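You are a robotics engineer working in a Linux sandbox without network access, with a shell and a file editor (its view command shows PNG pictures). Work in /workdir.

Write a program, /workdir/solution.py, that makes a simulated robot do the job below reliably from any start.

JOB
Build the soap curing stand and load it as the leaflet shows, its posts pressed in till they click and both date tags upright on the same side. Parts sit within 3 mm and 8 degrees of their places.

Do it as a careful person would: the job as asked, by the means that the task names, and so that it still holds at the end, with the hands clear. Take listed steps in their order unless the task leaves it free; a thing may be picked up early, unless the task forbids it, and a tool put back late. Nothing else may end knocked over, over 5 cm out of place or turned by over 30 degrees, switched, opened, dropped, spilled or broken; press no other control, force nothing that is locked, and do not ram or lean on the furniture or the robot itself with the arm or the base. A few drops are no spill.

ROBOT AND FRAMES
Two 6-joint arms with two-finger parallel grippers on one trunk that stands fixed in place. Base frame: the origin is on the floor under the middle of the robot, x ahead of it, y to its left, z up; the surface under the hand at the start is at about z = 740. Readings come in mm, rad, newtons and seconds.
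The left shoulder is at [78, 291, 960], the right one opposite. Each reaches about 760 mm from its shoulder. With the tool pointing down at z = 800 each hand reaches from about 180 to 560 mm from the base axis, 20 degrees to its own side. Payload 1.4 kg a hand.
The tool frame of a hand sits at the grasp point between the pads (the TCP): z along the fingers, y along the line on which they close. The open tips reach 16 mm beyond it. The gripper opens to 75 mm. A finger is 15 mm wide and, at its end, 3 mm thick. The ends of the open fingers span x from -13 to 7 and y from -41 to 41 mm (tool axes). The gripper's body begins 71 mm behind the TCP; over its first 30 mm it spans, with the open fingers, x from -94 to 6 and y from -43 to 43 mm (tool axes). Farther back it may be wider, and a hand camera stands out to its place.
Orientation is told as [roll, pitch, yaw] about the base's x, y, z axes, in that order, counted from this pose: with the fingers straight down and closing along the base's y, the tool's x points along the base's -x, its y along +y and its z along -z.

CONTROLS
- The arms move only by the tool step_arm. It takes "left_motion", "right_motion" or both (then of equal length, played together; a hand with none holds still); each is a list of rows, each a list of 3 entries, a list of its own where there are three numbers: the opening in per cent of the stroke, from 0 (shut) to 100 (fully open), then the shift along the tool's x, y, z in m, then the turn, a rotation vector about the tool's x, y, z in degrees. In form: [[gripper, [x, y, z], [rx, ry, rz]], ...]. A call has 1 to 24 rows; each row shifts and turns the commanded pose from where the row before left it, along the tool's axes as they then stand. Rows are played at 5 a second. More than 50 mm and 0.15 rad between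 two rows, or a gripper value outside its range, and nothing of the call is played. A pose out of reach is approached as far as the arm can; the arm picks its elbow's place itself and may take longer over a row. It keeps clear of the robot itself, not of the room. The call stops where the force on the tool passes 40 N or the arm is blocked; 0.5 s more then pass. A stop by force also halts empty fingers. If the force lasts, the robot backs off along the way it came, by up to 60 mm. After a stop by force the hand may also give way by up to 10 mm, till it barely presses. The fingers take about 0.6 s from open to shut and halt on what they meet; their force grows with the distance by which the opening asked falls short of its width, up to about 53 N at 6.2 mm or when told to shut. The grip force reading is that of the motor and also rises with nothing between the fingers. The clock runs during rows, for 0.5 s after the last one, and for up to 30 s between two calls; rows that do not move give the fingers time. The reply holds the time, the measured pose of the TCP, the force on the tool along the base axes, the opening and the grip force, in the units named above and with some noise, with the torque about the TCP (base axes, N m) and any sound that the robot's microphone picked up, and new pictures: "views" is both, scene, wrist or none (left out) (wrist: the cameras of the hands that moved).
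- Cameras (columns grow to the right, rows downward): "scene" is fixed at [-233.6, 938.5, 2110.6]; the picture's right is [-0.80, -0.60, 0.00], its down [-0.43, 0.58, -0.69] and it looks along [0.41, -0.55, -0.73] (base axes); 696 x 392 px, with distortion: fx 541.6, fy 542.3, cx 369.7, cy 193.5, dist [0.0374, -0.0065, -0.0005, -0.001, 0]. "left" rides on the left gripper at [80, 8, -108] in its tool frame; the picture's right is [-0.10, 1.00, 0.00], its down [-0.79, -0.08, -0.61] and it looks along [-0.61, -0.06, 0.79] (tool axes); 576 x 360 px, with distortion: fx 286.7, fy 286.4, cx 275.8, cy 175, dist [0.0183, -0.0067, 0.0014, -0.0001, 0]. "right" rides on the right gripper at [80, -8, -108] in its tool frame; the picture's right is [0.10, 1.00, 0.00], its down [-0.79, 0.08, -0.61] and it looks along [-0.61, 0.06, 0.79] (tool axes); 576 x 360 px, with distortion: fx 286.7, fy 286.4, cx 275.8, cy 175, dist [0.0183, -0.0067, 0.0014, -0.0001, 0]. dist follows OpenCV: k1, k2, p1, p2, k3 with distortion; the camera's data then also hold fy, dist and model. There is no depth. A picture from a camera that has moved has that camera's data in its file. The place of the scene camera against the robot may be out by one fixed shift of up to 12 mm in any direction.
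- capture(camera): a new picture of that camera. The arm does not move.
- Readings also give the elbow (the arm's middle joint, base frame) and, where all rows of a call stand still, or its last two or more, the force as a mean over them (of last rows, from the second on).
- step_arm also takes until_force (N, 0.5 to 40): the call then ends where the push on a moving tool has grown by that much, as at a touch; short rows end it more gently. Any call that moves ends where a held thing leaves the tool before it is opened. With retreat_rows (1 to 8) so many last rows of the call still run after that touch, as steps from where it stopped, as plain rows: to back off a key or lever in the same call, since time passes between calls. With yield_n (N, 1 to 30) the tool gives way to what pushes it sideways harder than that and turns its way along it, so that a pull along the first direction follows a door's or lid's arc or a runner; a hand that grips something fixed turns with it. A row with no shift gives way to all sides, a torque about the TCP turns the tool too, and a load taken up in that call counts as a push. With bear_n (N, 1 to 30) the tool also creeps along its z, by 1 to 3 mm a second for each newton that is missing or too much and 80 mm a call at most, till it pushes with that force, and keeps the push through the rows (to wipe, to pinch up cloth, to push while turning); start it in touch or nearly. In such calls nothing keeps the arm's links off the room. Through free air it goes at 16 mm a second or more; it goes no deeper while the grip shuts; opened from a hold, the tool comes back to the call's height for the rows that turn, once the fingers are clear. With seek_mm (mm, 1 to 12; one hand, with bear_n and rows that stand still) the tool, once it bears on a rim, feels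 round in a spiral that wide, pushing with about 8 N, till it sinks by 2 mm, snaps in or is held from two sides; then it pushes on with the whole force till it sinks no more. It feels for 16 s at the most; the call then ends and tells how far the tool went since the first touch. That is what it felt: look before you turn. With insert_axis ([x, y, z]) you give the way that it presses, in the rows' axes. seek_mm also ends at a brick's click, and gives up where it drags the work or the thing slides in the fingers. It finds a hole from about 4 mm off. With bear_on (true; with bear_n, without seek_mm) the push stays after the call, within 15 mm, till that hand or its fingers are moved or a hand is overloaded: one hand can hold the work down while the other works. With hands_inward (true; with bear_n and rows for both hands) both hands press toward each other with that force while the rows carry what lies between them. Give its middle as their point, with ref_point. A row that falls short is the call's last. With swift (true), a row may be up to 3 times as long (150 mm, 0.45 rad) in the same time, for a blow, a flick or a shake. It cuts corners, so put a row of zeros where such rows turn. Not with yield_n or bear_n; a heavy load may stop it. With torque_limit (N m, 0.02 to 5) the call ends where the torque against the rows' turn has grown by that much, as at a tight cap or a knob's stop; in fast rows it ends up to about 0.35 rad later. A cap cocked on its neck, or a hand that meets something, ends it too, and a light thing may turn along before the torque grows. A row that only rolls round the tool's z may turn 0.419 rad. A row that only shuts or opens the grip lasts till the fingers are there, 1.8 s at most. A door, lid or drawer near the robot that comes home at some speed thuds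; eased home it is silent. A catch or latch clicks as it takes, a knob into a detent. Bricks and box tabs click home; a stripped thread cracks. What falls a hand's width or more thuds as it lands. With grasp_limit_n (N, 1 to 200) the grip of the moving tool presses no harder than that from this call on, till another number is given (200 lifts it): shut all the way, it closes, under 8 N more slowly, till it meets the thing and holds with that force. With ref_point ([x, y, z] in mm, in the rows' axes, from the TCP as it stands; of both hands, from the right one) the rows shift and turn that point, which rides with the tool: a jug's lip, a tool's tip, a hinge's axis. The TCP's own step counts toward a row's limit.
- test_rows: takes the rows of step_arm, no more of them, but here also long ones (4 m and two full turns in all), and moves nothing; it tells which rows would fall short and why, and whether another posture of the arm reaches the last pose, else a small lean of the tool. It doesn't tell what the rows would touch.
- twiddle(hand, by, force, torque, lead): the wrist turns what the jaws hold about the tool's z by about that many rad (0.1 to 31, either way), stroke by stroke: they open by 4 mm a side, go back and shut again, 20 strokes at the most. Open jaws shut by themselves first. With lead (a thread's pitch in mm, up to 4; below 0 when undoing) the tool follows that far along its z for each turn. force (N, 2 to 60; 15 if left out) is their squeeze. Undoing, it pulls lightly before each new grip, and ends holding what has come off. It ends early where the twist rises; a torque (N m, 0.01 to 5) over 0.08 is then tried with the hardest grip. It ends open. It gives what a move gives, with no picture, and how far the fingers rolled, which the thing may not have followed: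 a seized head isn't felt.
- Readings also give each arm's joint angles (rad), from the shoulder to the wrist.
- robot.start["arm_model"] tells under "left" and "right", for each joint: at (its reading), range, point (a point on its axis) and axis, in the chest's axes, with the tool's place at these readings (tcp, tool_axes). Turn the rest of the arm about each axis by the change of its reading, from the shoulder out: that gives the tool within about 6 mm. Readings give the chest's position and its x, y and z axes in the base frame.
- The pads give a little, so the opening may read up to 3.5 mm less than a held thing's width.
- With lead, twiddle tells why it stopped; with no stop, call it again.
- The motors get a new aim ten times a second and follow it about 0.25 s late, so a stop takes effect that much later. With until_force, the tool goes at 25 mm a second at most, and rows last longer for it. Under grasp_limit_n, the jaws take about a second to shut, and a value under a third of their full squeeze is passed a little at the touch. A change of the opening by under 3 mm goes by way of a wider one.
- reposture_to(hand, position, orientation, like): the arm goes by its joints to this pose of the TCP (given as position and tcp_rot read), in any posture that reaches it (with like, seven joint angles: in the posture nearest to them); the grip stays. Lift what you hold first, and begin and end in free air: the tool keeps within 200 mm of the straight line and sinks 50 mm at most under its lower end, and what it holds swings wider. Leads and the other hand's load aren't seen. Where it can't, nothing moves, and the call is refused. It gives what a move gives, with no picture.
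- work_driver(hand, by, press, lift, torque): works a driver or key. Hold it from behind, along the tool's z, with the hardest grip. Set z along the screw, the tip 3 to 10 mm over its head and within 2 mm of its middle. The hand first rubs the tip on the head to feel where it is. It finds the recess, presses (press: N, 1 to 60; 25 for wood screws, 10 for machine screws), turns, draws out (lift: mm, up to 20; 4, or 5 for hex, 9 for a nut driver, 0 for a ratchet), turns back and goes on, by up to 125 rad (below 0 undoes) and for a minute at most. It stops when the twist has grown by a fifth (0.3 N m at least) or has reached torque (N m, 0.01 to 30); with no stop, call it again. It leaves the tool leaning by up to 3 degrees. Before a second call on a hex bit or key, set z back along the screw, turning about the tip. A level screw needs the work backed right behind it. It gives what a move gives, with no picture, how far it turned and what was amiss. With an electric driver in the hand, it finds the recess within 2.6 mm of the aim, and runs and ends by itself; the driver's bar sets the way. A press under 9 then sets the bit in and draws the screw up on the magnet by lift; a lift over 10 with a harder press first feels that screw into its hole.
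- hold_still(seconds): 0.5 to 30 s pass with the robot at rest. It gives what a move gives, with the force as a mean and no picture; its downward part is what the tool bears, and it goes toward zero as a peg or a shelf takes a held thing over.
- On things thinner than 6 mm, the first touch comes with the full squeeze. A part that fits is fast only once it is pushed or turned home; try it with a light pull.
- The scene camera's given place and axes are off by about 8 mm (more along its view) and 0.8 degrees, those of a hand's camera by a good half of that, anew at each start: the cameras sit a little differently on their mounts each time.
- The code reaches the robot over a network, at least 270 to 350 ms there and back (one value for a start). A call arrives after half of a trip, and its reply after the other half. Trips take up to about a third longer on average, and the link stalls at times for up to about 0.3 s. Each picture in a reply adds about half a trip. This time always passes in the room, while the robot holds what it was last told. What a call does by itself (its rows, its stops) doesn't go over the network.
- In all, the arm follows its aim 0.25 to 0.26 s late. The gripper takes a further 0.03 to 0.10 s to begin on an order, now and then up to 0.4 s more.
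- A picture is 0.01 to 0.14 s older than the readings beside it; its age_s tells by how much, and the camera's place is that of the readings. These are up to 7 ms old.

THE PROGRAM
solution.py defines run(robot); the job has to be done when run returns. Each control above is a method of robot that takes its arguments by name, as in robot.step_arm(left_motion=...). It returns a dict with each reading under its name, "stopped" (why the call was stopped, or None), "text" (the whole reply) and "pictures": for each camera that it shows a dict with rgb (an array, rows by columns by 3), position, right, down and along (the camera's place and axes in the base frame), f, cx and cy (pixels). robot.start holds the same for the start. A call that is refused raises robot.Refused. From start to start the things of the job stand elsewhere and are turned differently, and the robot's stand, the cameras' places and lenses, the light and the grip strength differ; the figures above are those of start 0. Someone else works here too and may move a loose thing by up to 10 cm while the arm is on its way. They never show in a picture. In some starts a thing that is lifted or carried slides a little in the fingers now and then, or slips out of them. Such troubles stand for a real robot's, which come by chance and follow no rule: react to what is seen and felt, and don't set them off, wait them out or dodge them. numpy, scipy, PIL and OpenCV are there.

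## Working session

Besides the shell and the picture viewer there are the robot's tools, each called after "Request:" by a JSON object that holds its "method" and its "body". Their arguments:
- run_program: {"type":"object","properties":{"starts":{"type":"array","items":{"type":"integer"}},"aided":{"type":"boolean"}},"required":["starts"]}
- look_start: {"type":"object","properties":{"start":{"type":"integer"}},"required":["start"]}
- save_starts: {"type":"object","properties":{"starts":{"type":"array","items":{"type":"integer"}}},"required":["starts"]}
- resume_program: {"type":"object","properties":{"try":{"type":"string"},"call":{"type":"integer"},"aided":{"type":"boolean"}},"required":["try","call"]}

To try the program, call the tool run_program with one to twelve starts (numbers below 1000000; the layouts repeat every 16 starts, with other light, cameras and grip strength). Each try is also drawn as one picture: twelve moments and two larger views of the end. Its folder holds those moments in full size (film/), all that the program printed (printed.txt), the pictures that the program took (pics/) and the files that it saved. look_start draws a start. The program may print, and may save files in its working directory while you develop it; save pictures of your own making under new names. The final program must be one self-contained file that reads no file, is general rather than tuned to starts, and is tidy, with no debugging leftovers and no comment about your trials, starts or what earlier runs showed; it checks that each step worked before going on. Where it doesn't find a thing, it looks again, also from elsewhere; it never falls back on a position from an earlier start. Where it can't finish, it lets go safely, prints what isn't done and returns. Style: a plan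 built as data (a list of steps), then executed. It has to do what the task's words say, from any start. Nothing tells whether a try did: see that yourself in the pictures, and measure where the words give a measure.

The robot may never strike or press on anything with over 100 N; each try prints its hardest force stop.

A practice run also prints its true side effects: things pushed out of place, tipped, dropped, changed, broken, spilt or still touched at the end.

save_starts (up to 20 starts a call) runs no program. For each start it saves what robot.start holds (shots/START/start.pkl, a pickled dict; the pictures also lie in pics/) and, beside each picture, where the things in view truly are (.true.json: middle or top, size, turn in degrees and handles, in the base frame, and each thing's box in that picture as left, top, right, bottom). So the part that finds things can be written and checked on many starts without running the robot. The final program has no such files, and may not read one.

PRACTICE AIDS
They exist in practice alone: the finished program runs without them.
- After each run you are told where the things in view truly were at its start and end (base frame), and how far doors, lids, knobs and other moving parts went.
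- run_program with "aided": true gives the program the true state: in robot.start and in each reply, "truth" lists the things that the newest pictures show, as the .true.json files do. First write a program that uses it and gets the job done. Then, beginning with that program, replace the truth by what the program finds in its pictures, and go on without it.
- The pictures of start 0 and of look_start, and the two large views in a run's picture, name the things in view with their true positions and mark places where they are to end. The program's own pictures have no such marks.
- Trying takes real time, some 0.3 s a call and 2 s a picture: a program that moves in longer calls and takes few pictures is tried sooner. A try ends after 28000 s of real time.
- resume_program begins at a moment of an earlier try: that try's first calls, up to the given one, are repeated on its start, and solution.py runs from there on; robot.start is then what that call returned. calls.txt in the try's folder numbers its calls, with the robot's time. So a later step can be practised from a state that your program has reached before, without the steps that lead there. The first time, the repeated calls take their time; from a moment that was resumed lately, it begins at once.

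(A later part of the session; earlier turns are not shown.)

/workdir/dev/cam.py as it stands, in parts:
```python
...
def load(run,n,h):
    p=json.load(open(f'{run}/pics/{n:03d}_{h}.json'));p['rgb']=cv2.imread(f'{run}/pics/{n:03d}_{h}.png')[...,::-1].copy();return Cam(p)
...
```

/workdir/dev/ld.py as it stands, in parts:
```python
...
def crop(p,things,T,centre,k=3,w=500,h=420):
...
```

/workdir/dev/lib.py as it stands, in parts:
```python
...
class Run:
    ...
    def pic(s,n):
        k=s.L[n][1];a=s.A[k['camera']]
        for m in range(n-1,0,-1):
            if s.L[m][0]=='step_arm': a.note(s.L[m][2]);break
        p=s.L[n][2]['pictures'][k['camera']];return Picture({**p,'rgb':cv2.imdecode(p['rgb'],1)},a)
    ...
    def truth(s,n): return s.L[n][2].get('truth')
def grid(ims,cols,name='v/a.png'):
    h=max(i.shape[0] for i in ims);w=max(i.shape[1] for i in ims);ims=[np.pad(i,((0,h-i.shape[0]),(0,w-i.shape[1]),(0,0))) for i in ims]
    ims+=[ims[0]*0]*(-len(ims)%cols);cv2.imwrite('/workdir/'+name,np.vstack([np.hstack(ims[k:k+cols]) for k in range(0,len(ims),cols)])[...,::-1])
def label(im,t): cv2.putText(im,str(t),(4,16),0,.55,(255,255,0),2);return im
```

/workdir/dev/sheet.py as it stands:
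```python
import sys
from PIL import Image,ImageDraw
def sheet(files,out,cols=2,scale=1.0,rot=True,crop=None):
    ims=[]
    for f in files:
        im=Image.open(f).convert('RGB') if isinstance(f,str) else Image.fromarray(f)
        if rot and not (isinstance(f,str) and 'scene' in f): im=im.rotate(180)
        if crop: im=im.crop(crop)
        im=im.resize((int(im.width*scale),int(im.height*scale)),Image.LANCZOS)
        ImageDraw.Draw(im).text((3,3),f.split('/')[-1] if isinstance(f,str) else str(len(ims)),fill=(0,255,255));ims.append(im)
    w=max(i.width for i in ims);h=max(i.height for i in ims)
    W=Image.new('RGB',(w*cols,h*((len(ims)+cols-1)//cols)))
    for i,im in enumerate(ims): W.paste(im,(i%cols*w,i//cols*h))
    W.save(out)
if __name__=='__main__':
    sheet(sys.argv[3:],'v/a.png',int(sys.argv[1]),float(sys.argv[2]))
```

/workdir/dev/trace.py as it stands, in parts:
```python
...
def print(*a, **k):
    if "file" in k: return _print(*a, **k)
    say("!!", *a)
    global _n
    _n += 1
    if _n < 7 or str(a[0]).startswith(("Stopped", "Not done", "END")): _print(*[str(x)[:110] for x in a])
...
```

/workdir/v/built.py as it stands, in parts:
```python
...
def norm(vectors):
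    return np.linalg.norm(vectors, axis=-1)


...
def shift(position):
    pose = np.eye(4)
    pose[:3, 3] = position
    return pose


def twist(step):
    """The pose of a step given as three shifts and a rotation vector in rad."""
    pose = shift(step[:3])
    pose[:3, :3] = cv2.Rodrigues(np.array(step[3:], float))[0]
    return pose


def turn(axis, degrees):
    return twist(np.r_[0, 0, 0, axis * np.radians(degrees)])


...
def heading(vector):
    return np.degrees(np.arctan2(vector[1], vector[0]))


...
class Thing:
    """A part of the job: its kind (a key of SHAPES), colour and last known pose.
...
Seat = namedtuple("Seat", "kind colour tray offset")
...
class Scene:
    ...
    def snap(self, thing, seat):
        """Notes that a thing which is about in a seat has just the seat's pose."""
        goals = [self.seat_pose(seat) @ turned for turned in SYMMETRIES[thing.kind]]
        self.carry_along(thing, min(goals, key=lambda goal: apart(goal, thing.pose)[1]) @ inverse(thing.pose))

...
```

View /workdir/runs/021_start33/film.png

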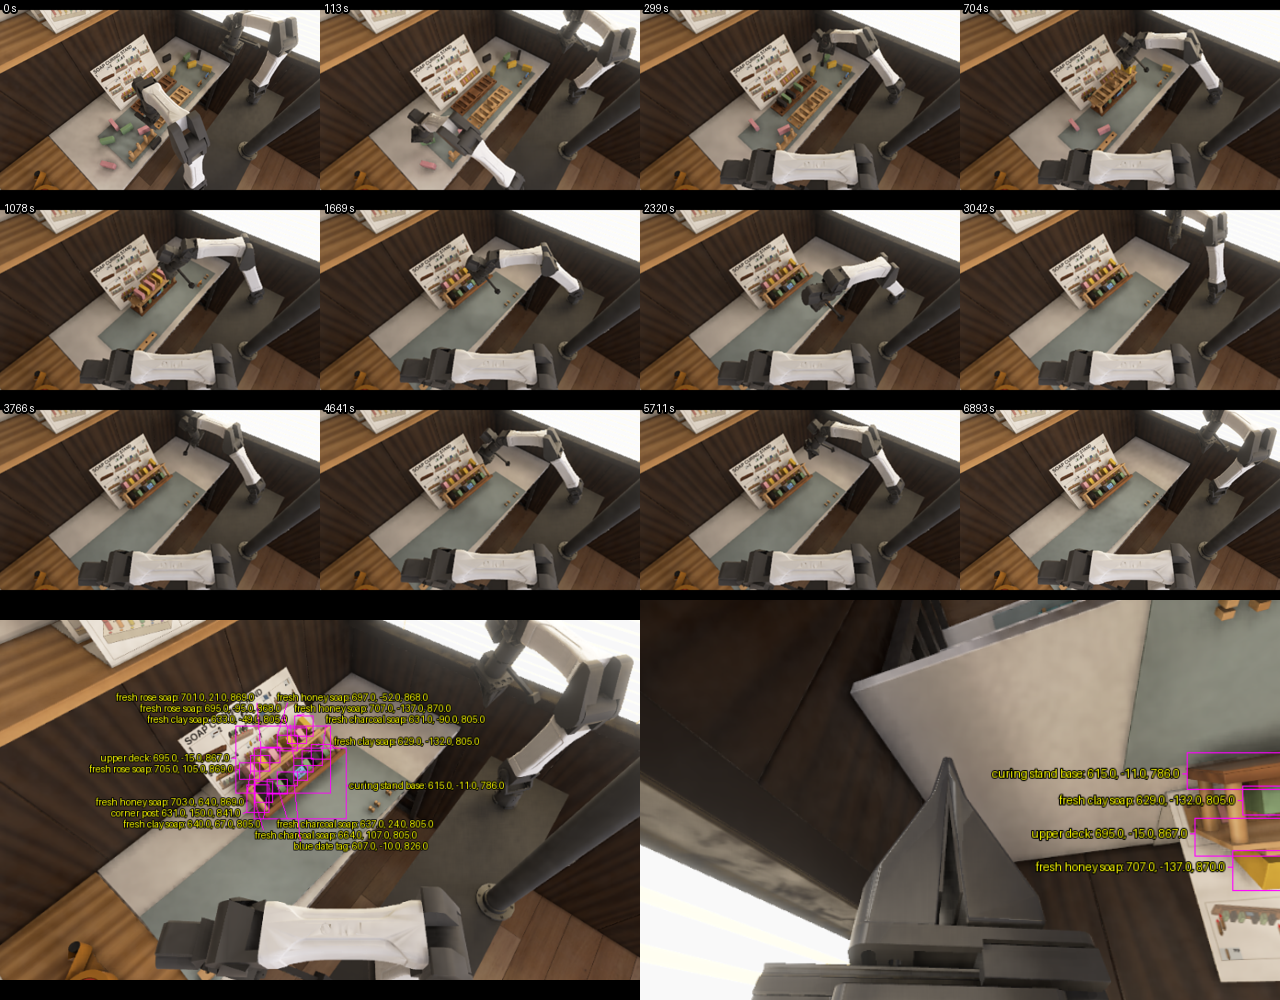

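```bash
cd /workdir && sed -n '894,926p;779,868p' runs/021_start33/log.txt | cut -c1-210
```

```text
MOVE rose soap [ 432.3 -115.   783.7] right w22 lean -37>52 askew 0 cost 2.2 SEAT [ 583.6 -101.4  879. ]
   #488 t938/728/77 l n24  [ 334.   428.3 1014. ] F [ 2.3 -0.1  0.8] w 57.4 0.0  
   #489 t941/730/77 l n7  [ 249.7  440.7 1021.9] F [ 1.4  1.1 -0.4] w 57.4 0.0  
   #490 t944/732/77 r n13  [ 443.  -152.7  873. ] F [ 2.  -0.8  0. ] w 43.7 0.1  
   #491 picture right
  confirm rose soap [ 2.4  3.3 -0.6  0.5 -0.1 -0.3] share 0.85 n78
   #492 t948/735/77 r n13 until=18 [ 441.7 -134.4  814.8] F [-0.8 -0.4  0.3] w 43.7 0.1  
   #493 t951/737/77 r n1 grasp=40 [ 441.2 -133.8  813.9] F [ 2.5 -1.3  0.2] w 21.6 32.9  
   #494 t952/739/77 r n4  [ 442.5 -133.4  838. ] F [-0.2 -0.6 -2.3] w 21.6 32.3  
   #495 t958/745/77 r n24  [ 453.3 -145.1 1048.7] F [2.2 0.7 0.9] w 21.6 32.7  
   #496 t961/747/77 r n9  [ 555.5 -102.   923.8] F [1.6 1.8 0.6] w 21.6 32.6  
   #497 picture right
  load [-1.2  0.   0.  -0.3  0.3  0. ] share 0.76 n48 rel [-3.8 -0.9 24.9 -0.5  1.2 -0.3]
  tray [ 1.6 -1.8 -2.1 -0.1  0.3  0.1]
   #498 t963/750/78 r n3  [ 561.3 -103.3  913.4] F [-0.7  0.2  0.6] w 21.6 32.9  
   #499 t965/751/78 r n3  [ 560.9 -103.4  904.3] F [-0.1  0.1  1.2] w 21.6 32.4  
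  sunk to 7 [-0.1  0.2  7.9 -0.  -0.1  0.2]
   #500 t966/753/78 r n2  [ 560.7 -103.8  899.9] F [-0.5  1.2 -0.1] w 21.6 32.8  
  sunk to 2 [-0.3 -0.2  3.5 -0.  -0.1  0.2]
   #501 t967/755/78 r n2  [ 561.7 -103.4  896.2] F [-2.  -0.9  2.7] w 21.6 32.4  
  sunk to -3 [ 0.9  0.3  0.1  0.2 -0.6  0.1]
   #502 picture right
  load [ 1.2  0.   0.3  0.1 -0.2 -0.1] share 0.77 n30 rel [ 2.4  0.2  0.8  0.4 -0.9  0.1]
  MISLAY deck [583.8 -22.8 846. ]
!! Trying again: the deck is not seen in its place
   #503 t971/760/78 r n10  [ 459.3  -52.9 1005.6] F [ 0.4 -0.3 -2.8] w 21.6 33.1  
   #504 picture right
   #505 t975/764/78 r n10  [ 517.5 -135.2 1013.3] F [-1.   0.6 -0.4] w 21.6 32.7  
   #506 picture right
   #507 t980/770/78 r n17  [ 254.1 -440.6 1016.9] F [ 1.4 -1.6  0.3] w 21.6 32.3  
   #508 t983/775/78 l n15  [ 475.    44.3 1014.7] F [-3.   2.2 -1.8] w 0.0 25.6  
   #509 picture left
  STOCK [('base', 0), ('deck', 'S'), ('honey ', 'S'), ('honey ', 'S'), ('honey ', 'S'), ('rose s', 'S'), ('rose s', 'S')]
  FOUND [] lost []
MOVE rose soap [ 256.5 -446.   983. ] right w21 lean 12>52 askew 0 cost 1.1 STAGE [ 401.8 -547.8  765. ]
   #510 t988/780/79 l n15  [ 251.4  439.5 1017.2] F [1.3 1.8 1.1] w 0.0 25.2  
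   #511 t993/786/79 r n20  [ 409.4 -517.6  806.8] F [-0.8  0.1  1. ] w 21.6 32.5  
   #512 picture right
  load [ 0.2  0.4 -0.6 -0.4  0.1 -0. ] share 0.80 n48 rel [-1.2  1.1 25.8 -0.1  0.3 -0.3]
   #513 t996/790/79 r n7  [ 408.3 -518.4  784.6] F [0.2 0.  2.3] w 21.6 32.4  
  sunk to 3 [-1.5  0.   3.  -0.4  0.2 -0.3]
   #514 t998/791/79 r n2  [ 407.8 -521.1  783.5] F [0.6 2.1 7. ] w 21.6 32.6  
  sunk to -3 [-2.1 -3.   2.5 -1.3  0.4 -0.5]
   #515 t999/792/79 r n1  [ 407.9 -521.2  784.2] F [0.1 0.7 4.3] w 21.6 32.4  
  sunk to 1 [-2.  -3.1  3.3 -1.5  0.4 -0.4]
   #516 t1001/793/79 r n1  [ 408.2 -521.2  784.6] F [-0.2  0.6 -0.2] w 29.5 0.0  
   #517 t1002/794/79 r n5  [ 410.7 -505.   814.6] F [ 2.7  0.  -1.4] w 29.5 0.0  
   #518 picture right
  confirm rose soap [ 0.6  2.4  4.2 -1.5  0.7 -0.5] share 0.78 n78
MOVE rose soap [ 400.4 -548.5  769.2] right w22 lean 54>52 askew 0 cost 2.3 SEAT [ 583.6 -101.4  879. ]
   #519 t1005/797/79 r n3  [ 416.7 -493.1  835.6] F [-0.3 -0.3 -0.5] w 43.5 0.0  
   #520 picture right
  confirm rose soap [-0.5  1.5  0.3 -0.1  0.   0.4] share 0.83 n63
   #521 t1009/799/79 r n12 until=18 [ 409.4 -517.4  786.3] F [-3.1  1.   1.4] w 43.5 0.0  
   #522 t1011/801/79 r n1 grasp=40 [ 409.9 -517.4  786.1] F [-2.9  0.4  1.2] w 21.5 33.0  
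   #523 t1013/802/79 r n4  [ 409.3 -516.9  810.7] F [ 0.1  0.4 -2.2] w 21.5 32.9  
!! Trying again: no free way
MOVE rose soap [ 400.6 -546.7  793.8] right w21 lean 53>52 askew 0 cost 0.5 STAGE [ 401.8 -547.8  765. ]
   #524 t1016/806/80 r n10  [ 388.4 -521.7  807.7] F [ 1.9 -1.7 -2.4] w 21.5 32.5  
   #525 picture right
  load [ 0.4 -0.8 -0.5 -0.2  0.2 -0. ] share 0.82 n78 rel [-2.9 -1.1 24.9 -0.3  0.6 -0.2]
   #526 t1019/809/80 r n7  [ 388.1 -522.3  787.4] F [0.1 0.9 1.3] w 21.5 33.6  
  sunk to 3 [-2.1 -1.9  4.1 -0.3  0.4 -0.2]
   #527 t1020/810/80 r n2  [ 392.7 -524.2  784.7] F [-3.   2.5  5. ] w 21.5 32.8  
  sunk to -3 [ 3.  -4.1  2.2 -1.2 -0.8 -0.2]
   #528 t1022/811/80 r n1  [ 392.8 -524.2  784.8] F [-0.4 -0.2  1.1] w 29.4 0.1  
   #529 t1024/812/80 r n5  [ 384.2 -510.5  815.5] F [ 1.7 -0.7 -1.9] w 29.4 0.0  
   #530 picture right
  confirm rose soap [ 0.3  0.7  2.7 -0.8 -0.1  0. ] share 0.81 n78
MOVE rose soap [ 405.1 -551.2  767.7] right w22 lean 53>52 askew 0 cost 2.5 SEAT [ 583.6 -101.4  879. ]
   #531 t1026/815/80 r n2  [ 383. -503.  836.] F [ 1.1 -1.8 -3.8] w 44.6 0.0  
   #532 picture right
  confirm rose soap [ 0.  -0.6 -0.2 -0.   0.2 -0.2] share 0.91 n62
   #533 t1030/818/80 r n12 until=18 [ 391.9 -524.   783.7] F [-0.6  0.4  1.3] w 44.6 0.0  
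   #534 t1032/820/80 r n1 grasp=40 [ 393.3 -525.1  784.7] F [0.  0.3 1.7] w 21.5 32.2  
   #535 t1034/821/80 r n4  [ 392.1 -523.6  808.3] F [ 1.4 -0.5 -3.3] w 21.5 32.5  
!! Trying again: no free way
MOVE rose soap [ 403.3 -551.7  791.7] right w21 lean 52>52 askew 0 cost 0.5 STAGE [ 431.8 -502.8  765. ]
   #536 t1036/824/80 r n7  [ 406.7 -484.9  806.8] F [0.8 0.2 0. ] w 21.5 32.3  
   #537 picture right
  load [ 0.6 -0.2 -1.2 -0.3 -0.   0.1] share 0.73 n78 rel [-0.9  1.  22.8 -0.1  0.5  0.1]
   #538 t1040/827/81 r n7  [ 408.1 -485.8  786.2] F [-1.6  1.   0.8] w 21.5 32.9  
  sunk to 3 [ 0.9 -0.5  2.3 -0.2  0.3  0.2]
   #539 t1041/828/81 r n2  [ 410.8 -487.9  784.8] F [-0.7  1.3  2.8] w 21.5 32.6  
  sunk to -3 [ 4.1 -2.9  1.6 -0.8 -0.7  0.1]
   #540 t1042/829/81 r n1  [ 410.6 -487.8  784.3] F [-1.4  0.9  2.2] w 29.8 0.1  
   #541 t1044/831/81 r n5  [ 398.  -479.   815.1] F [ 0.8 -1.5 -0.1] w 29.8 0.1  
   #542 picture right
  confirm rose soap [-0.1  1.9  1.1 -0.8 -0.5  0.1] share 0.84 n78
MOVE rose soap [ 435.8 -503.8  766.1] right w22 lean 38>37 askew 0 cost 1.7 SEAT [ 583.6 -101.4  879. ]
  HOME rose soap -0.4 
   #558 t1073/860/82 r n1  [ 575.2 -102.8  898.3] F [-3.9 -1.3 -0.4] w 29.7 0.0  
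   #559 t1075/862/82 r n5  [ 565.5 -103.   929.1] F [ 0.3  0.1 -2. ] w 29.7 0.0  
   #560 picture right
  tray [ 0.2  0.5 -0.6 -0.1  0.3  0.3]
   #561 t1077/864/82 r n6  [ 466.9  -19.  1005.7] F [-1.2 -1.2 -2.3] w 0.0 42.2  
   #562 picture right
   #563 t1081/867/82 r n9  [ 497.8 -105.  1009.4] F [-2.8  0.4 -1.8] w 0.0 42.0  
   #564 picture right
  STOCK [('deck', 'S'), ('honey ', 'S'), ('honey ', 'S'), ('honey ', 'S'), ('rose s', 'S'), ('rose s', 'S'), ('rose s', 'S')]
MOVE orange tag [ 394.9 -283.2  766.9] right w3 lean 29>29 askew 0 cost 2.3 SEAT [545.3 -22.7 878.8]
   #565 t1084/870/82 r n10  [ 397.  -300.2  840.4] F [ 2.6 -0.1 -0.3] w 25.0 0.0  
   #566 picture right
  confirm orange tag [ 0.2  1.   0.5 -0.   0.1 -7. ] share 0.37 n66
   #567 t1088/873/83 r n12 until=18 [ 396.6 -284.2  787.3] F [-0.1 -0.4  1.6] w 25.0 0.1  
   #568 t1091/875/83 r n1 grasp=40 [ 397.9 -285.2  786.5] F [ 1.8 -0.3  0.7] w 2.9 33.3  
   #569 t1092/878/83 r n4  [ 399.8 -285.7  805.6] F [  3.5   1.9 -15. ] w 2.9 34.7  
   #570 t1097/887/83 r n18  [523.6 -50.2 960.3] F [ 2.2  1.5 -1.3] w 0.0 26.2 stopped in row 18 (right hand): the held thing left the tool; the commanded pose is now the measured one thud, thud
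!! Trying again: the orange tag slipped out of the fingers
  MISLAY orange tag [523.8 -46.7 940.1]
   #571 t1102/891/83 r n21  [441.2 -23.8 937.9] F [2.  1.2 0.7] w 0.0 25.4  
   #572 picture right
   #573 t1105/894/83 r n11  [ 461.5 -109.7  939.3] F [3.6 1.4 0.5] w 0.0 26.1  
   #574 picture right
   #575 t1108/897/83 r n7  [399.4 -76.9 910.4] F [2.2 2.9 0.1] w 0.0 25.6  
   #576 picture right
  MISLAY base [583.8 -22.8 746. ]
  MISLAY honey soap [584.   55.8 879. ]
  MISLAY honey soap [ 583.5 -143.9  879. ]
  MISLAY rose soap [584.1  98.3 879. ]
  MISLAY rose soap [ 583.6 -101.4  879. ]
  STOCK [('base', 'L'), ('honey ', 'L'), ('honey ', 'L'), ('rose s', 'L'), ('rose s', 'L')]
  FOUND [('honey soap', [709.0, -139.0, 868.0], [-0.94, -0.01, -0.35], False)] lost ['orange tag', 'base', 'honey soap', 'rose soap', 'rose soap']
```

```bash
cd /workdir && ls runs/021_start33/film runs/021_start33 | head -40; grep -E "^(56[5-9]|57[0-2])\b" runs/021_start33/calls.txt | cut -c1-400; ls -la runs/021_start33/log.pkl; cd dev; cat > w5.py <<'E'
from lib import *
d='/workdir/runs/021_start33';f=open(d+'/log.pkl','rb');st=pickle.load(f);L=[None]
for i in range(580): L.append(pickle.load(f))
ims=[]
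for n in (564,566,572,574,576):
    r=L[n][2];p=list(r['pictures'].values())[0];ims.append(label(cv2.imdecode(p['rgb'],1),n))
    print(n,[(t['name'][-12:],t['centre'],t['yaw'],t['tilt']) for t in r['truth'] if any(k in t['name'] for k in('tag','deck','base'))])
print(L[570][2]['text'][:900]);print([ (round(r[0]),(np.array(r[1])*1000).round().tolist(),np.round(r[2]).tolist()) for r in L[570][1]['right_motion']])
grid(ims,3)
E
timeout 200 python w5.py
```

```text
runs/021_start33:
calls.txt
film
film.png
log.pkl
log.txt
pics
printed.txt
solution.py
state.pkl

runs/021_start33/film:
00_0s.png
01_113s.png
02_299s.png
03_704s.png
04_1078s.png
05_1669s.png
06_2320s.png
07_3042s.png
08_3766s.png
09_4641s.png
10_5711s.png
11_6893s.png
565 1084.5 s step_arm
566 1084.8 s capture
567 1088.3 s step_arm
568 1090.6 s step_arm
569 1092.2 s step_arm
570 1096.6 s step_arm
571 1101.7 s step_arm
572 1102.1 s capture
-rw-r--r-- 1 agent agent 259015702 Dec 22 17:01 runs/021_start33/log.pkl
564 [('g stand base', [586.0, -22.0, 761.0], -90.0, 0), ('upper deck', [587.0, -21.0, 875.0], -90.0, 0), ('lue date tag', [549.0, -21.0, 784.0], 90.0, 6), ('nge date tag', [398.0, -282.0, 766.0], -90.0, 0)]
566 [('g stand base', [586.0, -22.0, 761.0], -90.0, 0), ('upper deck', [587.0, -21.0, 875.0], -90.0, 0), ('lue date tag', [549.0, -21.0, 784.0], 90.0, 6), ('nge date tag', [398.0, -282.0, 766.0], -90.0, 0)]
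572 [('g stand base', [615.0, -11.0, 786.0], -93.0, 45), ('upper deck', [695.0, -15.0, 867.0], -93.0, 45), ('lue date tag', [607.0, -10.0, 826.0], 87.0, 51), ('nge date tag', [95.0, -74.0, 141.0], 85.0, 90)]
574 [('g stand base', [615.0, -11.0, 786.0], -93.0, 45), ('upper deck', [695.0, -15.0, 867.0], -93.0, 45), ('lue date tag', [607.0, -10.0, 826.0], 87.0, 51), ('nge date tag', [95.0, -74.0, 141.0], 85.0, 90)]
576 [('g stand base', [615.0, -11.0, 786.0], -93.0, 45), ('upper deck', [695.0, -15.0, 867.0], -93.0, 45), ('lue date tag', [607.0, -10.0, 826.0], 87.0, 51), ('nge date tag', [95.0, -74.0, 141.0], 85.0, 90)]
time_s: 1096.6
left_position: [250.1, 439.3, 1017.2]
left_tcp_rot: [-0.004, -0.216, 0.445]
left_contact_force: [-0.1, -0.4, 0.1]
left_ft_torque: [0.0, 0.0, 0.01]
left_gripper_width: 0.0
left_finger_force: 24.9
left_joint angles: [-0.628, -0.157, 0.0, 1.806, 1.281, 1.529, -0.18]
left_elbow: [45.6, 285.6, 1222.3]
right_position: [523.6, -50.2, 960.3]
right_tcp_rot: [-0.051, -0.516, 1.552]
right_contact_force: [2.2, 1.5, -1.3]
right_ft_torque: [0.01, 0.03, 0.03]
right_gripper_width: 0.0
right_finger_force: 26.2
right_joint angles: [0.426, 1.056, 0.0, 0.314, 1.482, 1.134, -1.047]
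right_elbow: [288.1, -197.7, 1091.3]
right hand out of reach, approached as far as the arm can: row 17 (row 17: the arm can't take that pose from this posture; short by 5.0 mm and 0.0 rad)
right joints allow a turn about the tool's z of: [0.0, -0.873]
chest position: [0.1, -0.1, 959.9]
chest axes: [[1.0, 0.0, 0.0], 
[(0, [-6.0, -3.0, -10.0], [0.0, 0.0, 0.0]), (0, [-12.0, -4.0, -20.0], [0.0, 0.0, 0.0]), (0, [-17.0, -3.0, -27.0], [0.0, 0.0, 0.0]), (0, [-17.0, 1.0, -27.0], [0.0, 0.0, 0.0]), (0, [-17.0, 4.0, -27.0], [0.0, 0.0, 0.0]), (0, [-17.0, -1.0, -18.0], [0.0, 0.0, -0.0]), (0, [-20.0, -23.0, 9.0], [0.0, 1.0, -1.0]), (0, [-22.0, -21.0, 11.0], [0.0, 0.0, -1.0]), (0, [-23.0, -18.0, 13.0], [0.0, 0.0, -1.0]), (0, [-24.0, -16.0, 14.0], [1.0, 0.0, -1.0]), (0, [-25.0, -13.0, 16.0], [1.0, -0.0, -1.0]), (0, [-25.0, -10.0, 17.0], [1.0, -0.0, -1.0]), (0, [-26.0, -7.0, 18.0], [1.0, -0.0, -1.0]), (0, [-26.0, -4.0, 18.0], [1.0, -1.0, -1.0]), (0, [-22.0, -1.0, 16.0], [0.0, -1.0, -1.0]), (0, [-4.0, -3.0, 3.0], [0.0, -0.0, -0.0]), (0, [-4.0, -3.0, 3.0], [0.0, -0.0, -0.0]), (0, [-0.0, -1.0, 1.0], [0.0, 0.0, 0.0])]
```

View /workdir/v/a.png

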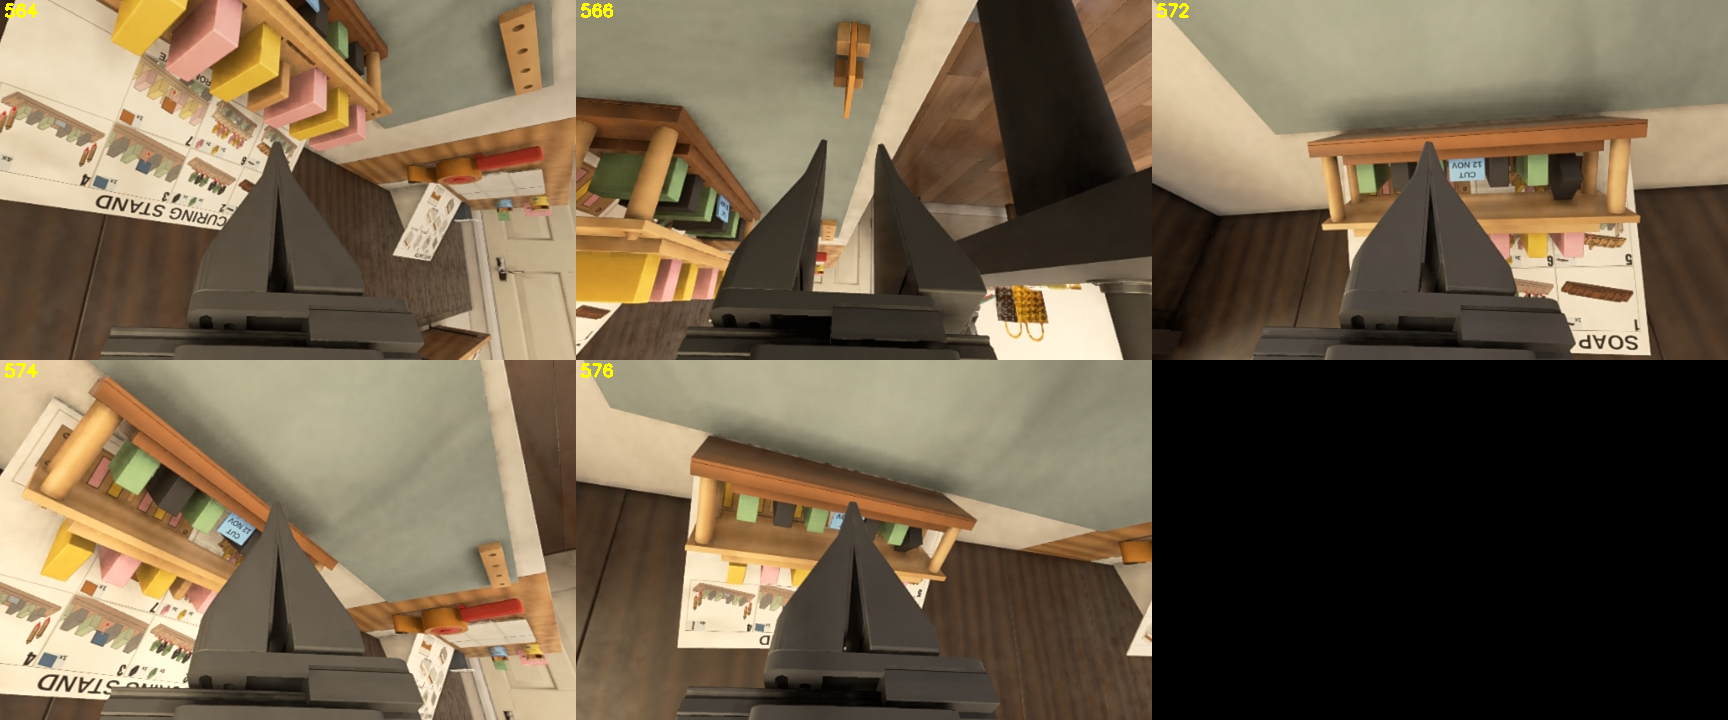

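```bash
cd /workdir/dev && cat > w6.py <<'E'
from lib import *
for d in sorted(glob.glob('/workdir/runs/0[12]*')):
    name=os.path.basename(d)
    if int(name[:3])<14 or not os.path.exists(d+'/log.pkl'): continue
    f=open(d+'/log.pkl','rb');prev=pickle.load(f);n=0;last=prev
    def pose(r,h):
        ro,pi,ya=np.degrees(r[h+'_tcp_rot']);return shift(r[h+'_position'])@turn(Z,ya)@turn(Y,pi)@turn(X,ro)@turn(Y,180)
    while n<900:
        try: nm,k,r=pickle.load(f)
        except Exception: break
        n+=1
        if nm!='step_arm': continue
        h='left' if 'left_motion' in k else 'right';oor='out of reach' in r['text']
        if oor or 'left the tool' in (r['stopped'] or ''):
            M=pose(last,h);P=[]
            for g,s,t in k[h+'_motion']: M=M@twist(np.r_[np.array(s)*1000,np.radians(t)]);P.append(M[:3,3])
            e=np.array(r[h+'_position']);dd=norm(np.array(P)-e)
            print(name,n,'rows',len(P),'OOR' if oor else '', (r['stopped'] or '')[:18],'nearest row',dd.argmin()+1,'%.0f'%dd.min(),'end miss',(e-P[-1]).round(),'elbow %.2f'%r[h+'_joint angles'][3],r.get('heard') or '', r['text'].split('short by')[1][:8] if 'short by' in r['text'] else '')
        last=r
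E
timeout 550 python w6.py > ../v/w6.txt; grep -c OOR ../v/w6.txt; grep stopped ../v/w6.txt; grep OOR ../v/w6.txt | head -40
```

```text
2
014_start15 88 rows 23  stopped in row 9 ( nearest row 7 10 end miss [-235. -276.  127.] elbow 1.28  
014_start15 186 rows 24  stopped in row 8 ( nearest row 6 4 end miss [ -99. -112.    9.] elbow 2.23  
017_start3 716 rows 4  stopped in row 4 ( nearest row 4 1 end miss [-0.  1. -0.] elbow 2.27  
017_start4 566 rows 19  stopped in row 9 ( nearest row 6 7 end miss [ 23. 135.  44.] elbow 0.68  
017_start4 664 rows 21  stopped in row 9 ( nearest row 7 7 end miss [-112.  194.   64.] elbow 0.70  
020_start17 91 rows 23  stopped in row 8 ( nearest row 6 5 end miss [  28. -432.   52.] elbow 1.46  
020_start17 300 rows 15  stopped in row 15  nearest row 14 2 end miss [1. 1. 5.] elbow 2.24  
020_start19 65 rows 21  stopped in row 15  nearest row 13 2 end miss [-49. -89.  65.] elbow 1.19  
020_start26 162 rows 24  stopped in row 11  nearest row 9 2 end miss [ -73. -153.   -1.] elbow 1.64 thud 
020_start31 176 rows 24  stopped in row 11  nearest row 9 5 end miss [  13. -466.    7.] elbow 1.19 thud 
021_start33 46 rows 17  stopped in row 10  nearest row 8 5 end miss [ 19. 191.  56.] elbow 0.96  
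021_start33 427 rows 24  stopped in row 9 ( nearest row 7 4 end miss [-96. 434.  49.] elbow 1.84  
021_start33 570 rows 18 OOR stopped in row 18  nearest row 15 13 end miss [-10. -23.   3.] elbow 0.31 thud, thud  5.0 mm 
020_start26 444 rows 2 OOR  nearest row 1 3 end miss [-3. -2. -5.] elbow 0.28   5.0 mm 
021_start33 570 rows 18 OOR stopped in row 18  nearest row 15 13 end miss [-10. -23.   3.] elbow 0.31 thud, thud  5.0 mm 
```

```bash
cd /workdir && for r in runs/01[679]* runs/02*; do awk -v r=$r '/^MOVE/{t=($0~/ tag /); if(t) m=$2" "$4$5$6$7; k=0} t&&/confirm/&&k==0{c=$0;k=1} t&&/grasp=/&&k==1{k=2;next} t&&k==2{match($0,/F \[[^]]*\] w [0-9.]*/); print substr(r,6), c, substr($0,RSTART,RLENGTH); k=3}' $r/log.txt; done | sed 's/  */ /g'
```

```text
017_start3 confirm blue tag [ 0.8 -1.5 0.3 -0.1 0. 0.4] share 0.76 n66 F [ 0.2 -0.4 -2.2] w 2.3
017_start3 confirm orange tag [ 1.6 -0. 0.2 -0. -0.2 -0.2] share 0.58 n66 F [-1. 0.3 -1.7] w 2.2
017_start3 confirm orange tag [-1.5 -5.6 -0.8 -0. 0.3 0.6] share 0.78 n66 F [ 0.3 0.1 -2.7] w 2.3
017_start4 confirm blue tag [ 2.1 -1.6 0.5 -0. -0.1 0.2] share 0.83 n66 F [ 0.4 0. -1.4] w 2.4
017_start4 confirm orange tag [ 2.5 -2.3 0.4 -0. 0.2 -0.1] share 0.73 n66 F [ 1.1 -0.3 -2.1] w 2.2
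017_start9 confirm blue tag [ 2.2 -2.6 0.5 -0.1 -0. -0.1] share 0.88 n66 F [ 0.3 0.1 -2.1] w 2.5
017_start9 confirm orange tag [ 2.8 0.8 -0. -0.1 -0.4 -0.6] share 0.71 n66 F [ 0.1 -0.1 -1.2] w 2.2
019_start0 confirm blue tag [ 2.7 -0.6 0.2 -0. 0.3 -0.1] share 0.87 n66 F [ 0. -0.5 -1.6] w 2.3
019_start7 confirm blue tag [ 1.5 -1.1 0.4 0. 0.3 -0.1] share 0.89 n66 F [ 0.1 0.5 -1.7] w 2.5
019_start7 confirm blue tag [ 1.6 -0.8 0.1 -0.1 -0.1 -0.7] share 0.70 n66 F [-0.9 1.1 -1.5] w 2.3
020_start17 confirm blue tag [ 1.6 -0.9 0.3 -0. -0.3 0.4] share 0.89 n66 F [-0.3 0.4 -3.8] w 2.3
020_start17 confirm orange tag [ 1.7 -0.8 0.3 0.1 -0. -0.1] share 0.62 n66 F [ 2.2 -1.2 -1.8] w 2.1
020_start19 confirm blue tag [ 1.5 -1.2 0.3 -0. -1.3 1.4] share 0.77 n66 F [ 0.5 0.5 -2. ] w 2.2
020_start19 confirm orange tag [ 2.6 -0.1 -0.2 -0. -0.8 -1.6] share 0.58 n66 F [-0.4 -0.2 -1.9] w 2.3
020_start26 confirm blue tag [ 1. 1.5 0.4 -0. 1.5 -0.3] share 0.64 n66 F [ 0. -0.2 -1.6] w 2.3
020_start26 confirm blue tag [ 1.3 -1.1 0.2 -0. 0.2 -0.2] share 0.87 n66 F [ 0.4 0.3 -1.6] w 2.5
020_start26 confirm orange tag [ 1.7 0.2 0.6 0.1 0. -0.9] share 0.65 n66 F [ 0.7 -0.5 -1.4] w 2.2
020_start31 confirm blue tag [-0.9 0.6 -0.1 0. -0.4 1. ] share 0.84 n62 F [-0.1 -0.3 -0.9] w 2.3
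020_start31 confirm orange tag [-1.1 -1.6 0.3 -0. 0.3 -0.4] share 0.72 n66 F [ 0.5 -0.6 -1.8] w 2.4
020_start31 confirm orange tag [-0.5 -4.3 -0.2 -0. 0.1 1.5] share 0.52 n47 F [-3. 0.5 -1.1] w 2.1
020_start31 confirm orange tag [-1.5 -4.2 -0.3 -0. 0.8 1.1] share 0.71 n66 F [-0.2 0. -1.9] w 2.2
021_start27 confirm blue tag [ 0.8 0.3 -0.1 -0. 1. -0.3] share 0.72 n66 F [ 0.2 -0.1 -1.9] w 2.1
021_start27 confirm orange tag [ 1.6 0.4 0.3 0. 0.6 -0.6] share 0.71 n66 F [ 0.4 0.7 -1.2] w 2.1
021_start33 confirm blue tag [ 1.9 -2.1 0.4 -0.1 0.1 -0.3] share 0.87 n66 F [ 0.7 0.5 -2. ] w 2.0
021_start33 confirm orange tag [ 0.2 1. 0.5 -0. 0.1 -7. ] share 0.37 n66 F [ 3.5 1.9 -15. ] w 2.9
021_start35 confirm blue tag [ 1.1 -0.4 0.2 -0. -0.1 0.5] share 0.85 n66 F [ 0.5 -0.1 -2. ] w 2.1
021_start35 confirm orange tag [ 1.3 0.3 0.4 -0.1 0.2 0.1] share 0.53 n66 F [ 0.5 0.5 -2.1] w 1.7
021_start47 confirm blue tag [-0.2 -3.1 0.1 0. -0.1 1.2] share 0.75 n58 F [ 0.8 0. -0.6] w 2.2
021_start47 confirm orange tag [-0.8 -2.5 0.3 0. 0.3 -0.2] share 0.56 n66 F [-0.1 -0.6 -2.1] w 2.4
```

```bash
cd /workdir && grep -nE "MOVE|!!|HOME|PECK|FOUND|MISLAY|confirm rose|confirm charc" runs/021_start47/log.txt | cut -c1-170 | awk '{ if ($2=="PECK") {n++} else { if (n) print "   pecks", n; n=0; print } }' | sed -n '10,100p'
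```

```text
141:  HOME charcoal soap 0.1 
146:MOVE clay soap [ 333.  -674.7  764.2] right w70 lean 23>22 askew 0 cost 1.8 SEAT [ 534.6 -258.8  789. ]
172:  HOME clay soap -0.1 
177:MOVE clay soap [592.8 206.  769.6] left w22 lean 51>52 askew 10 cost 4.6 SEAT [ 534.9 -144.1  789. ]
203:  HOME clay soap 1.0 
208:MOVE charcoal soap [ 701.2 -621.1  764.3] right w0 lean 60>60 askew 0 cost -18.8 STAGE [ 675.  -597.9  764.3]
212:  MISLAY charcoal soap [ 701.2 -621.1  764.3]
213:!! Trying again: the charcoal soap is not seen in its place
221:  FOUND [] lost []
222:MOVE charcoal soap [ 701.6 -619.7  765.9] right w0 lean 60>60 askew 0 cost -19.0 STAGE [ 675.3 -596.5  765.9]
225:  confirm charcoal soap [0. 0. 0. 0. 0. 0.] share 0.27 n44
230:  MISLAY charcoal soap [ 675.3 -596.5  765.9]
238:  FOUND [] lost []
239:MOVE honey soap [ 479.  -594.9  771.1] right w22 lean 29>30 askew 0 cost 1.8 STAGE [547.7  17.3 771. ]
258:MOVE charcoal soap [ 675.6 -599.   766.3] right w70 lean 60>60 askew 0 cost 11.4 STAGE [ 427.7 -492.7  771. ]
262:  confirm charcoal soap [ 0.8  4.2 -0.2  0.2  0.1  0.5] share 0.50 n55
265:  confirm charcoal soap [-0.1 -0.7  0.   0.1  0.1  0.4] share 0.61 n75
282:  confirm charcoal soap [-1.3  2.1  2.6 -0.1 -0.2 -2.7] share 0.80 n59
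283:MOVE charcoal soap [ 426.9 -491.4  773.6] right w22 lean 15>15 askew 0 cost 0.5 SEAT [ 534.5 -301.3  789. ]
286:  confirm charcoal soap [-2.6 -0.3 -0.9 -0.1 -0.1  2.8] share 0.92 n78
307:  HOME charcoal soap 1.8 
322:MOVE blue tag [ 345.1 -573.7  767.2] right w3 lean 15>14 askew 0 cost 0.8 SEAT [ 498.6 -222.6  784. ]
347:  HOME blue tag -0.4 
359:MOVE post [347.7   7.4 802.5] right w18 lean 15>14 askew 0 cost 0.1 SEAT [ 568.3 -384.9  805. ]
   pecks 1
392:  HOME post -2.3 snap
399:MOVE post [347.9 164.1 802.8] right w18 lean 22>22 askew 0 cost 0.2 SEAT [569.2 -60.7 805. ]
417:  HOME post 0.2 snap
422:MOVE post [347.6  59.4 802.2] right w18 lean 15>14 askew 0 cost 0.1 SEAT [501.2 -60.5 805. ]
   pecks 5
515:  HOME post -1.7 snap
522:MOVE post [347.8 112.1 802.7] right w18 lean 15>14 askew 0 cost 0.1 SEAT [ 500.3 -384.7  805. ]
542:  HOME post -0.4 snap
552:MOVE deck [ 395.8 -243.   747.4] right w50 lean 7>7 askew 0 cost 1.1 SEAT [ 534.7 -222.7  846. ]
576:  HOME deck 0.6 
586:MOVE honey soap [ 395.7 -596.1  771.3] right w22 lean 15>15 askew 0 cost 0.2 SEAT [ 534.4 -343.8  879. ]
   pecks 1
619:  HOME honey soap -0.2 
624:MOVE honey soap [ 515.8 -504.3  771.9] right w22 lean 15>15 askew 0 cost 0.2 SEAT [ 534.9 -144.1  879. ]
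649:  HOME honey soap 2.8 
654:MOVE rose soap [433.6  15.1 771.2] right w22 lean 15>15 askew 0 cost 0.5 SEAT [ 534.5 -301.3  879. ]
657:  confirm rose soap [ 2.9 -2.   0.4 -0.6 -0.1  0. ] share 0.75 n78
677:  HOME rose soap -0.2 
682:MOVE honey soap [551.3  20.7 771.6] right w22 lean 30>30 askew 0 cost 0.8 SEAT [ 534.6 -258.8  879. ]
704:  HOME honey soap 1.1 
709:MOVE rose soap [638.8  66.3 764.1] right w22 lean 51>52 askew 20 cost 3.5 SEAT [ 534.8 -186.7  879. ]
712:  MISLAY rose soap [638.8  66.3 764.1]
713:!! Trying again: the rose soap is not seen in its place
723:  FOUND [] lost ['rose soap']
732:  FOUND [('rose soap', [638.0, 68.0, 761.0], [0.03, -0.01, 1.0], False)] lost []
733:MOVE rose soap [637.7  68.2 760.6] right w22 lean 51>52 askew 20 cost 3.7 SEAT [ 534.8 -186.7  879. ]
736:  MISLAY rose soap [637.7  68.2 760.6]
737:!! Trying again: the rose soap is not seen in its place
746:  FOUND [] lost ['rose soap']
755:  FOUND [('rose soap', [454.0, 185.0, 792.0], [-0.59, 0.05, 0.81], False)] lost []
756:MOVE rose soap [454.3 184.6 792. ] left w22 lean 16>52 askew 0 cost 2.2 SEAT [ 535.1 -101.6  879. ]
760:  MISLAY rose soap [454.3 184.6 792. ]
761:!! Trying again: the rose soap is not seen in its place
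770:  FOUND [('rose soap', [639.0, 66.0, 761.0], [-0.04, -0.0, 1.0], False)] lost []
771:MOVE rose soap [639.2  66.1 761.3] right w22 lean 54>52 askew 20 cost 3.8 SEAT [ 534.8 -186.7  879. ]
775:  MISLAY rose soap [639.2  66.1 761.3]
776:!! Trying again: the rose soap is not seen in its place
785:  FOUND [] lost ['rose soap']
794:  FOUND [] lost []
795:MOVE rose soap [638.7  68.6 760.3] left w0 lean 29>29 askew 0 cost -26.5 STAGE [582.9  90.9 760.3]
799:  confirm rose soap [-3.1  1.1 -0.8 -0.1  0.5 -0.3] share 0.79 n59
804:  MISLAY rose soap [579.9  92.  759.5]
812:  FOUND [('rose soap', [664.0, 56.0, 760.0], [0.01, 0.01, 1.0], False)] lost []
813:MOVE rose soap [465.1 242.9 751.7] left w70 lean -29>60 askew 0 cost 4.1 SEAT [ 535.1 -101.6  879. ]
816:  MISLAY rose soap [465.1 242.9 751.7]
817:!! Trying again: the rose soap is not seen in its place
826:  FOUND [('rose soap', [518.0, 257.0, 747.0], [0.01, 1.0, -0.01], False)] lost []
827:MOVE rose soap [664.4  56.5 759.6] right w22 lean 52>52 askew 20 cost 4.4 SEAT [ 534.8 -186.7  879. ]
831:  MISLAY rose soap [664.4  56.5 759.6]
832:!! Trying again: the rose soap is not seen in its place
840:  MISLAY honey soap [ 534.9 -144.1  879. ]
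842:  FOUND [('rose soap', [663.0, 57.0, 759.0], [0.01, 0.02, 1.0], False), ('honey soap', [532.0, -155.0, 879.0], [-0.01, 0.99, 0.13], False)] lost []
843:MOVE rose soap [662.9  57.3 759.4] left w22 lean 53>52 askew 0 cost 2.0 SEAT [ 535.1 -101.6  879. ]
846:  confirm rose soap [-4.6  4.  -2.  -0.1  0.7 -0.2] share 0.72 n55
867:  HOME rose soap 1.0 
872:MOVE honey soap [ 532.2 -154.7  878.6] right w70 lean 37>-45 askew 0 cost 7.7 STAGE [ 472.7 -612.7  771. ]
877:MOVE honey soap [ 536.2 -132.2  878.5] right w70 lean 37>-45 askew 0 cost 7.0 STAGE [ 472.7 -612.7  771. ]
881:MOVE honey soap [ 536.9 -129.3  879.3] right w70 lean 37>-45 askew 0 cost 9.3 STAGE [ 472.7 -612.7  771. ]
885:MOVE honey soap [ 539.8 -131.8  879.5] right w70 lean 52>-29 askew 0 cost 6.3 SEAT [ 534.9 -144.1  879. ]
891:  MISLAY honey soap [ 540.5 -130.8  879.6]
892:!! Trying again: the honey soap is not seen in its place
900:  FOUND [] lost ['honey soap']
908:  FOUND [] lost ['honey soap']
917:  FOUND [] lost ['honey soap']
925:  FOUND [('honey soap', [535.0, -144.0, 879.0], [0.0, -0.0, 1.0], True)] lost []
926:MOVE rose soap [518.1 257.9 749.8] left w50 lean 37>-52 askew 0 cost 7.6 STAGE [442.7 107.3 781. ]
```

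```bash
cd /workdir && sed -n '709,735p;826,845p;872,892p' runs/021_start47/log.txt | grep -E "picture|STOCK|confirm" | cut -c1-200; cd dev; cat > w7.py <<'E'
from ld import *
R=Run(sys.argv[1]);name=sys.argv[2];ims=[]
for n in map(int,sys.argv[3:]):
    p=R.pic(n);c=[x for x in R.S if x[0]<=n][-1];T,H,tab=R.snap(n)
    x=[y for y in R.S if y[0]<n][-1];T=[]
    for k,col,M,seat in x[3]: T.append(Thing(k,col,M));T[-1].seat=seat and Seat(*seat)
    c=np.array(eval(os.environ['AT']));C=[t for t in T if name in t.name and norm(t.position-c)<50];ims.append(label(crop(p,C[:1],T,c,float(os.environ.get('K',2.5))),n))
    print(n,[(u['centre'],u['yaw'],u['tilt']) for u in R.truth(n) if name in u['name'] and norm(np.array(u['centre'])-c)<50],[(t.position,heading(t.pose[:3,0])) for t in C])
grid(ims,3)
E
```

```text
   #462 picture right
   #464 picture right
   #466 picture right
   #470 picture left
  STOCK [('deck', 'S'), ('rose s', 'L')]
   #472 picture left
   #474 picture left
   #477 picture right
  STOCK [('deck', 'S'), ('honey ', 'S'), ('rose s', 'L')]
   #479 picture right
   #545 picture right
   #547 picture right
   #550 picture left
   #552 picture left
  STOCK [('deck', 'S'), ('honey ', 'L'), ('rose s', 3), ('rose s', 'L')]
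   #554 picture left
   #573 picture right
  confirm honey soap [ 4.  22.5 -0.2  0.1 -0.3 -2.8] share 0.36 n61
   #575 picture right
  confirm honey soap [ 0.7  2.9  0.9 -0.1  0.  -8.6] share 0.48 n60
   #577 picture right
  confirm honey soap [ 2.8 -2.5  0.1  0.  -0.  -9.5] share 0.45 n63
   #579 picture right
  confirm honey soap [ 0.7  1.   0.1 -0.  -0.  -6.7] share 0.48 n54
   #581 picture right
```

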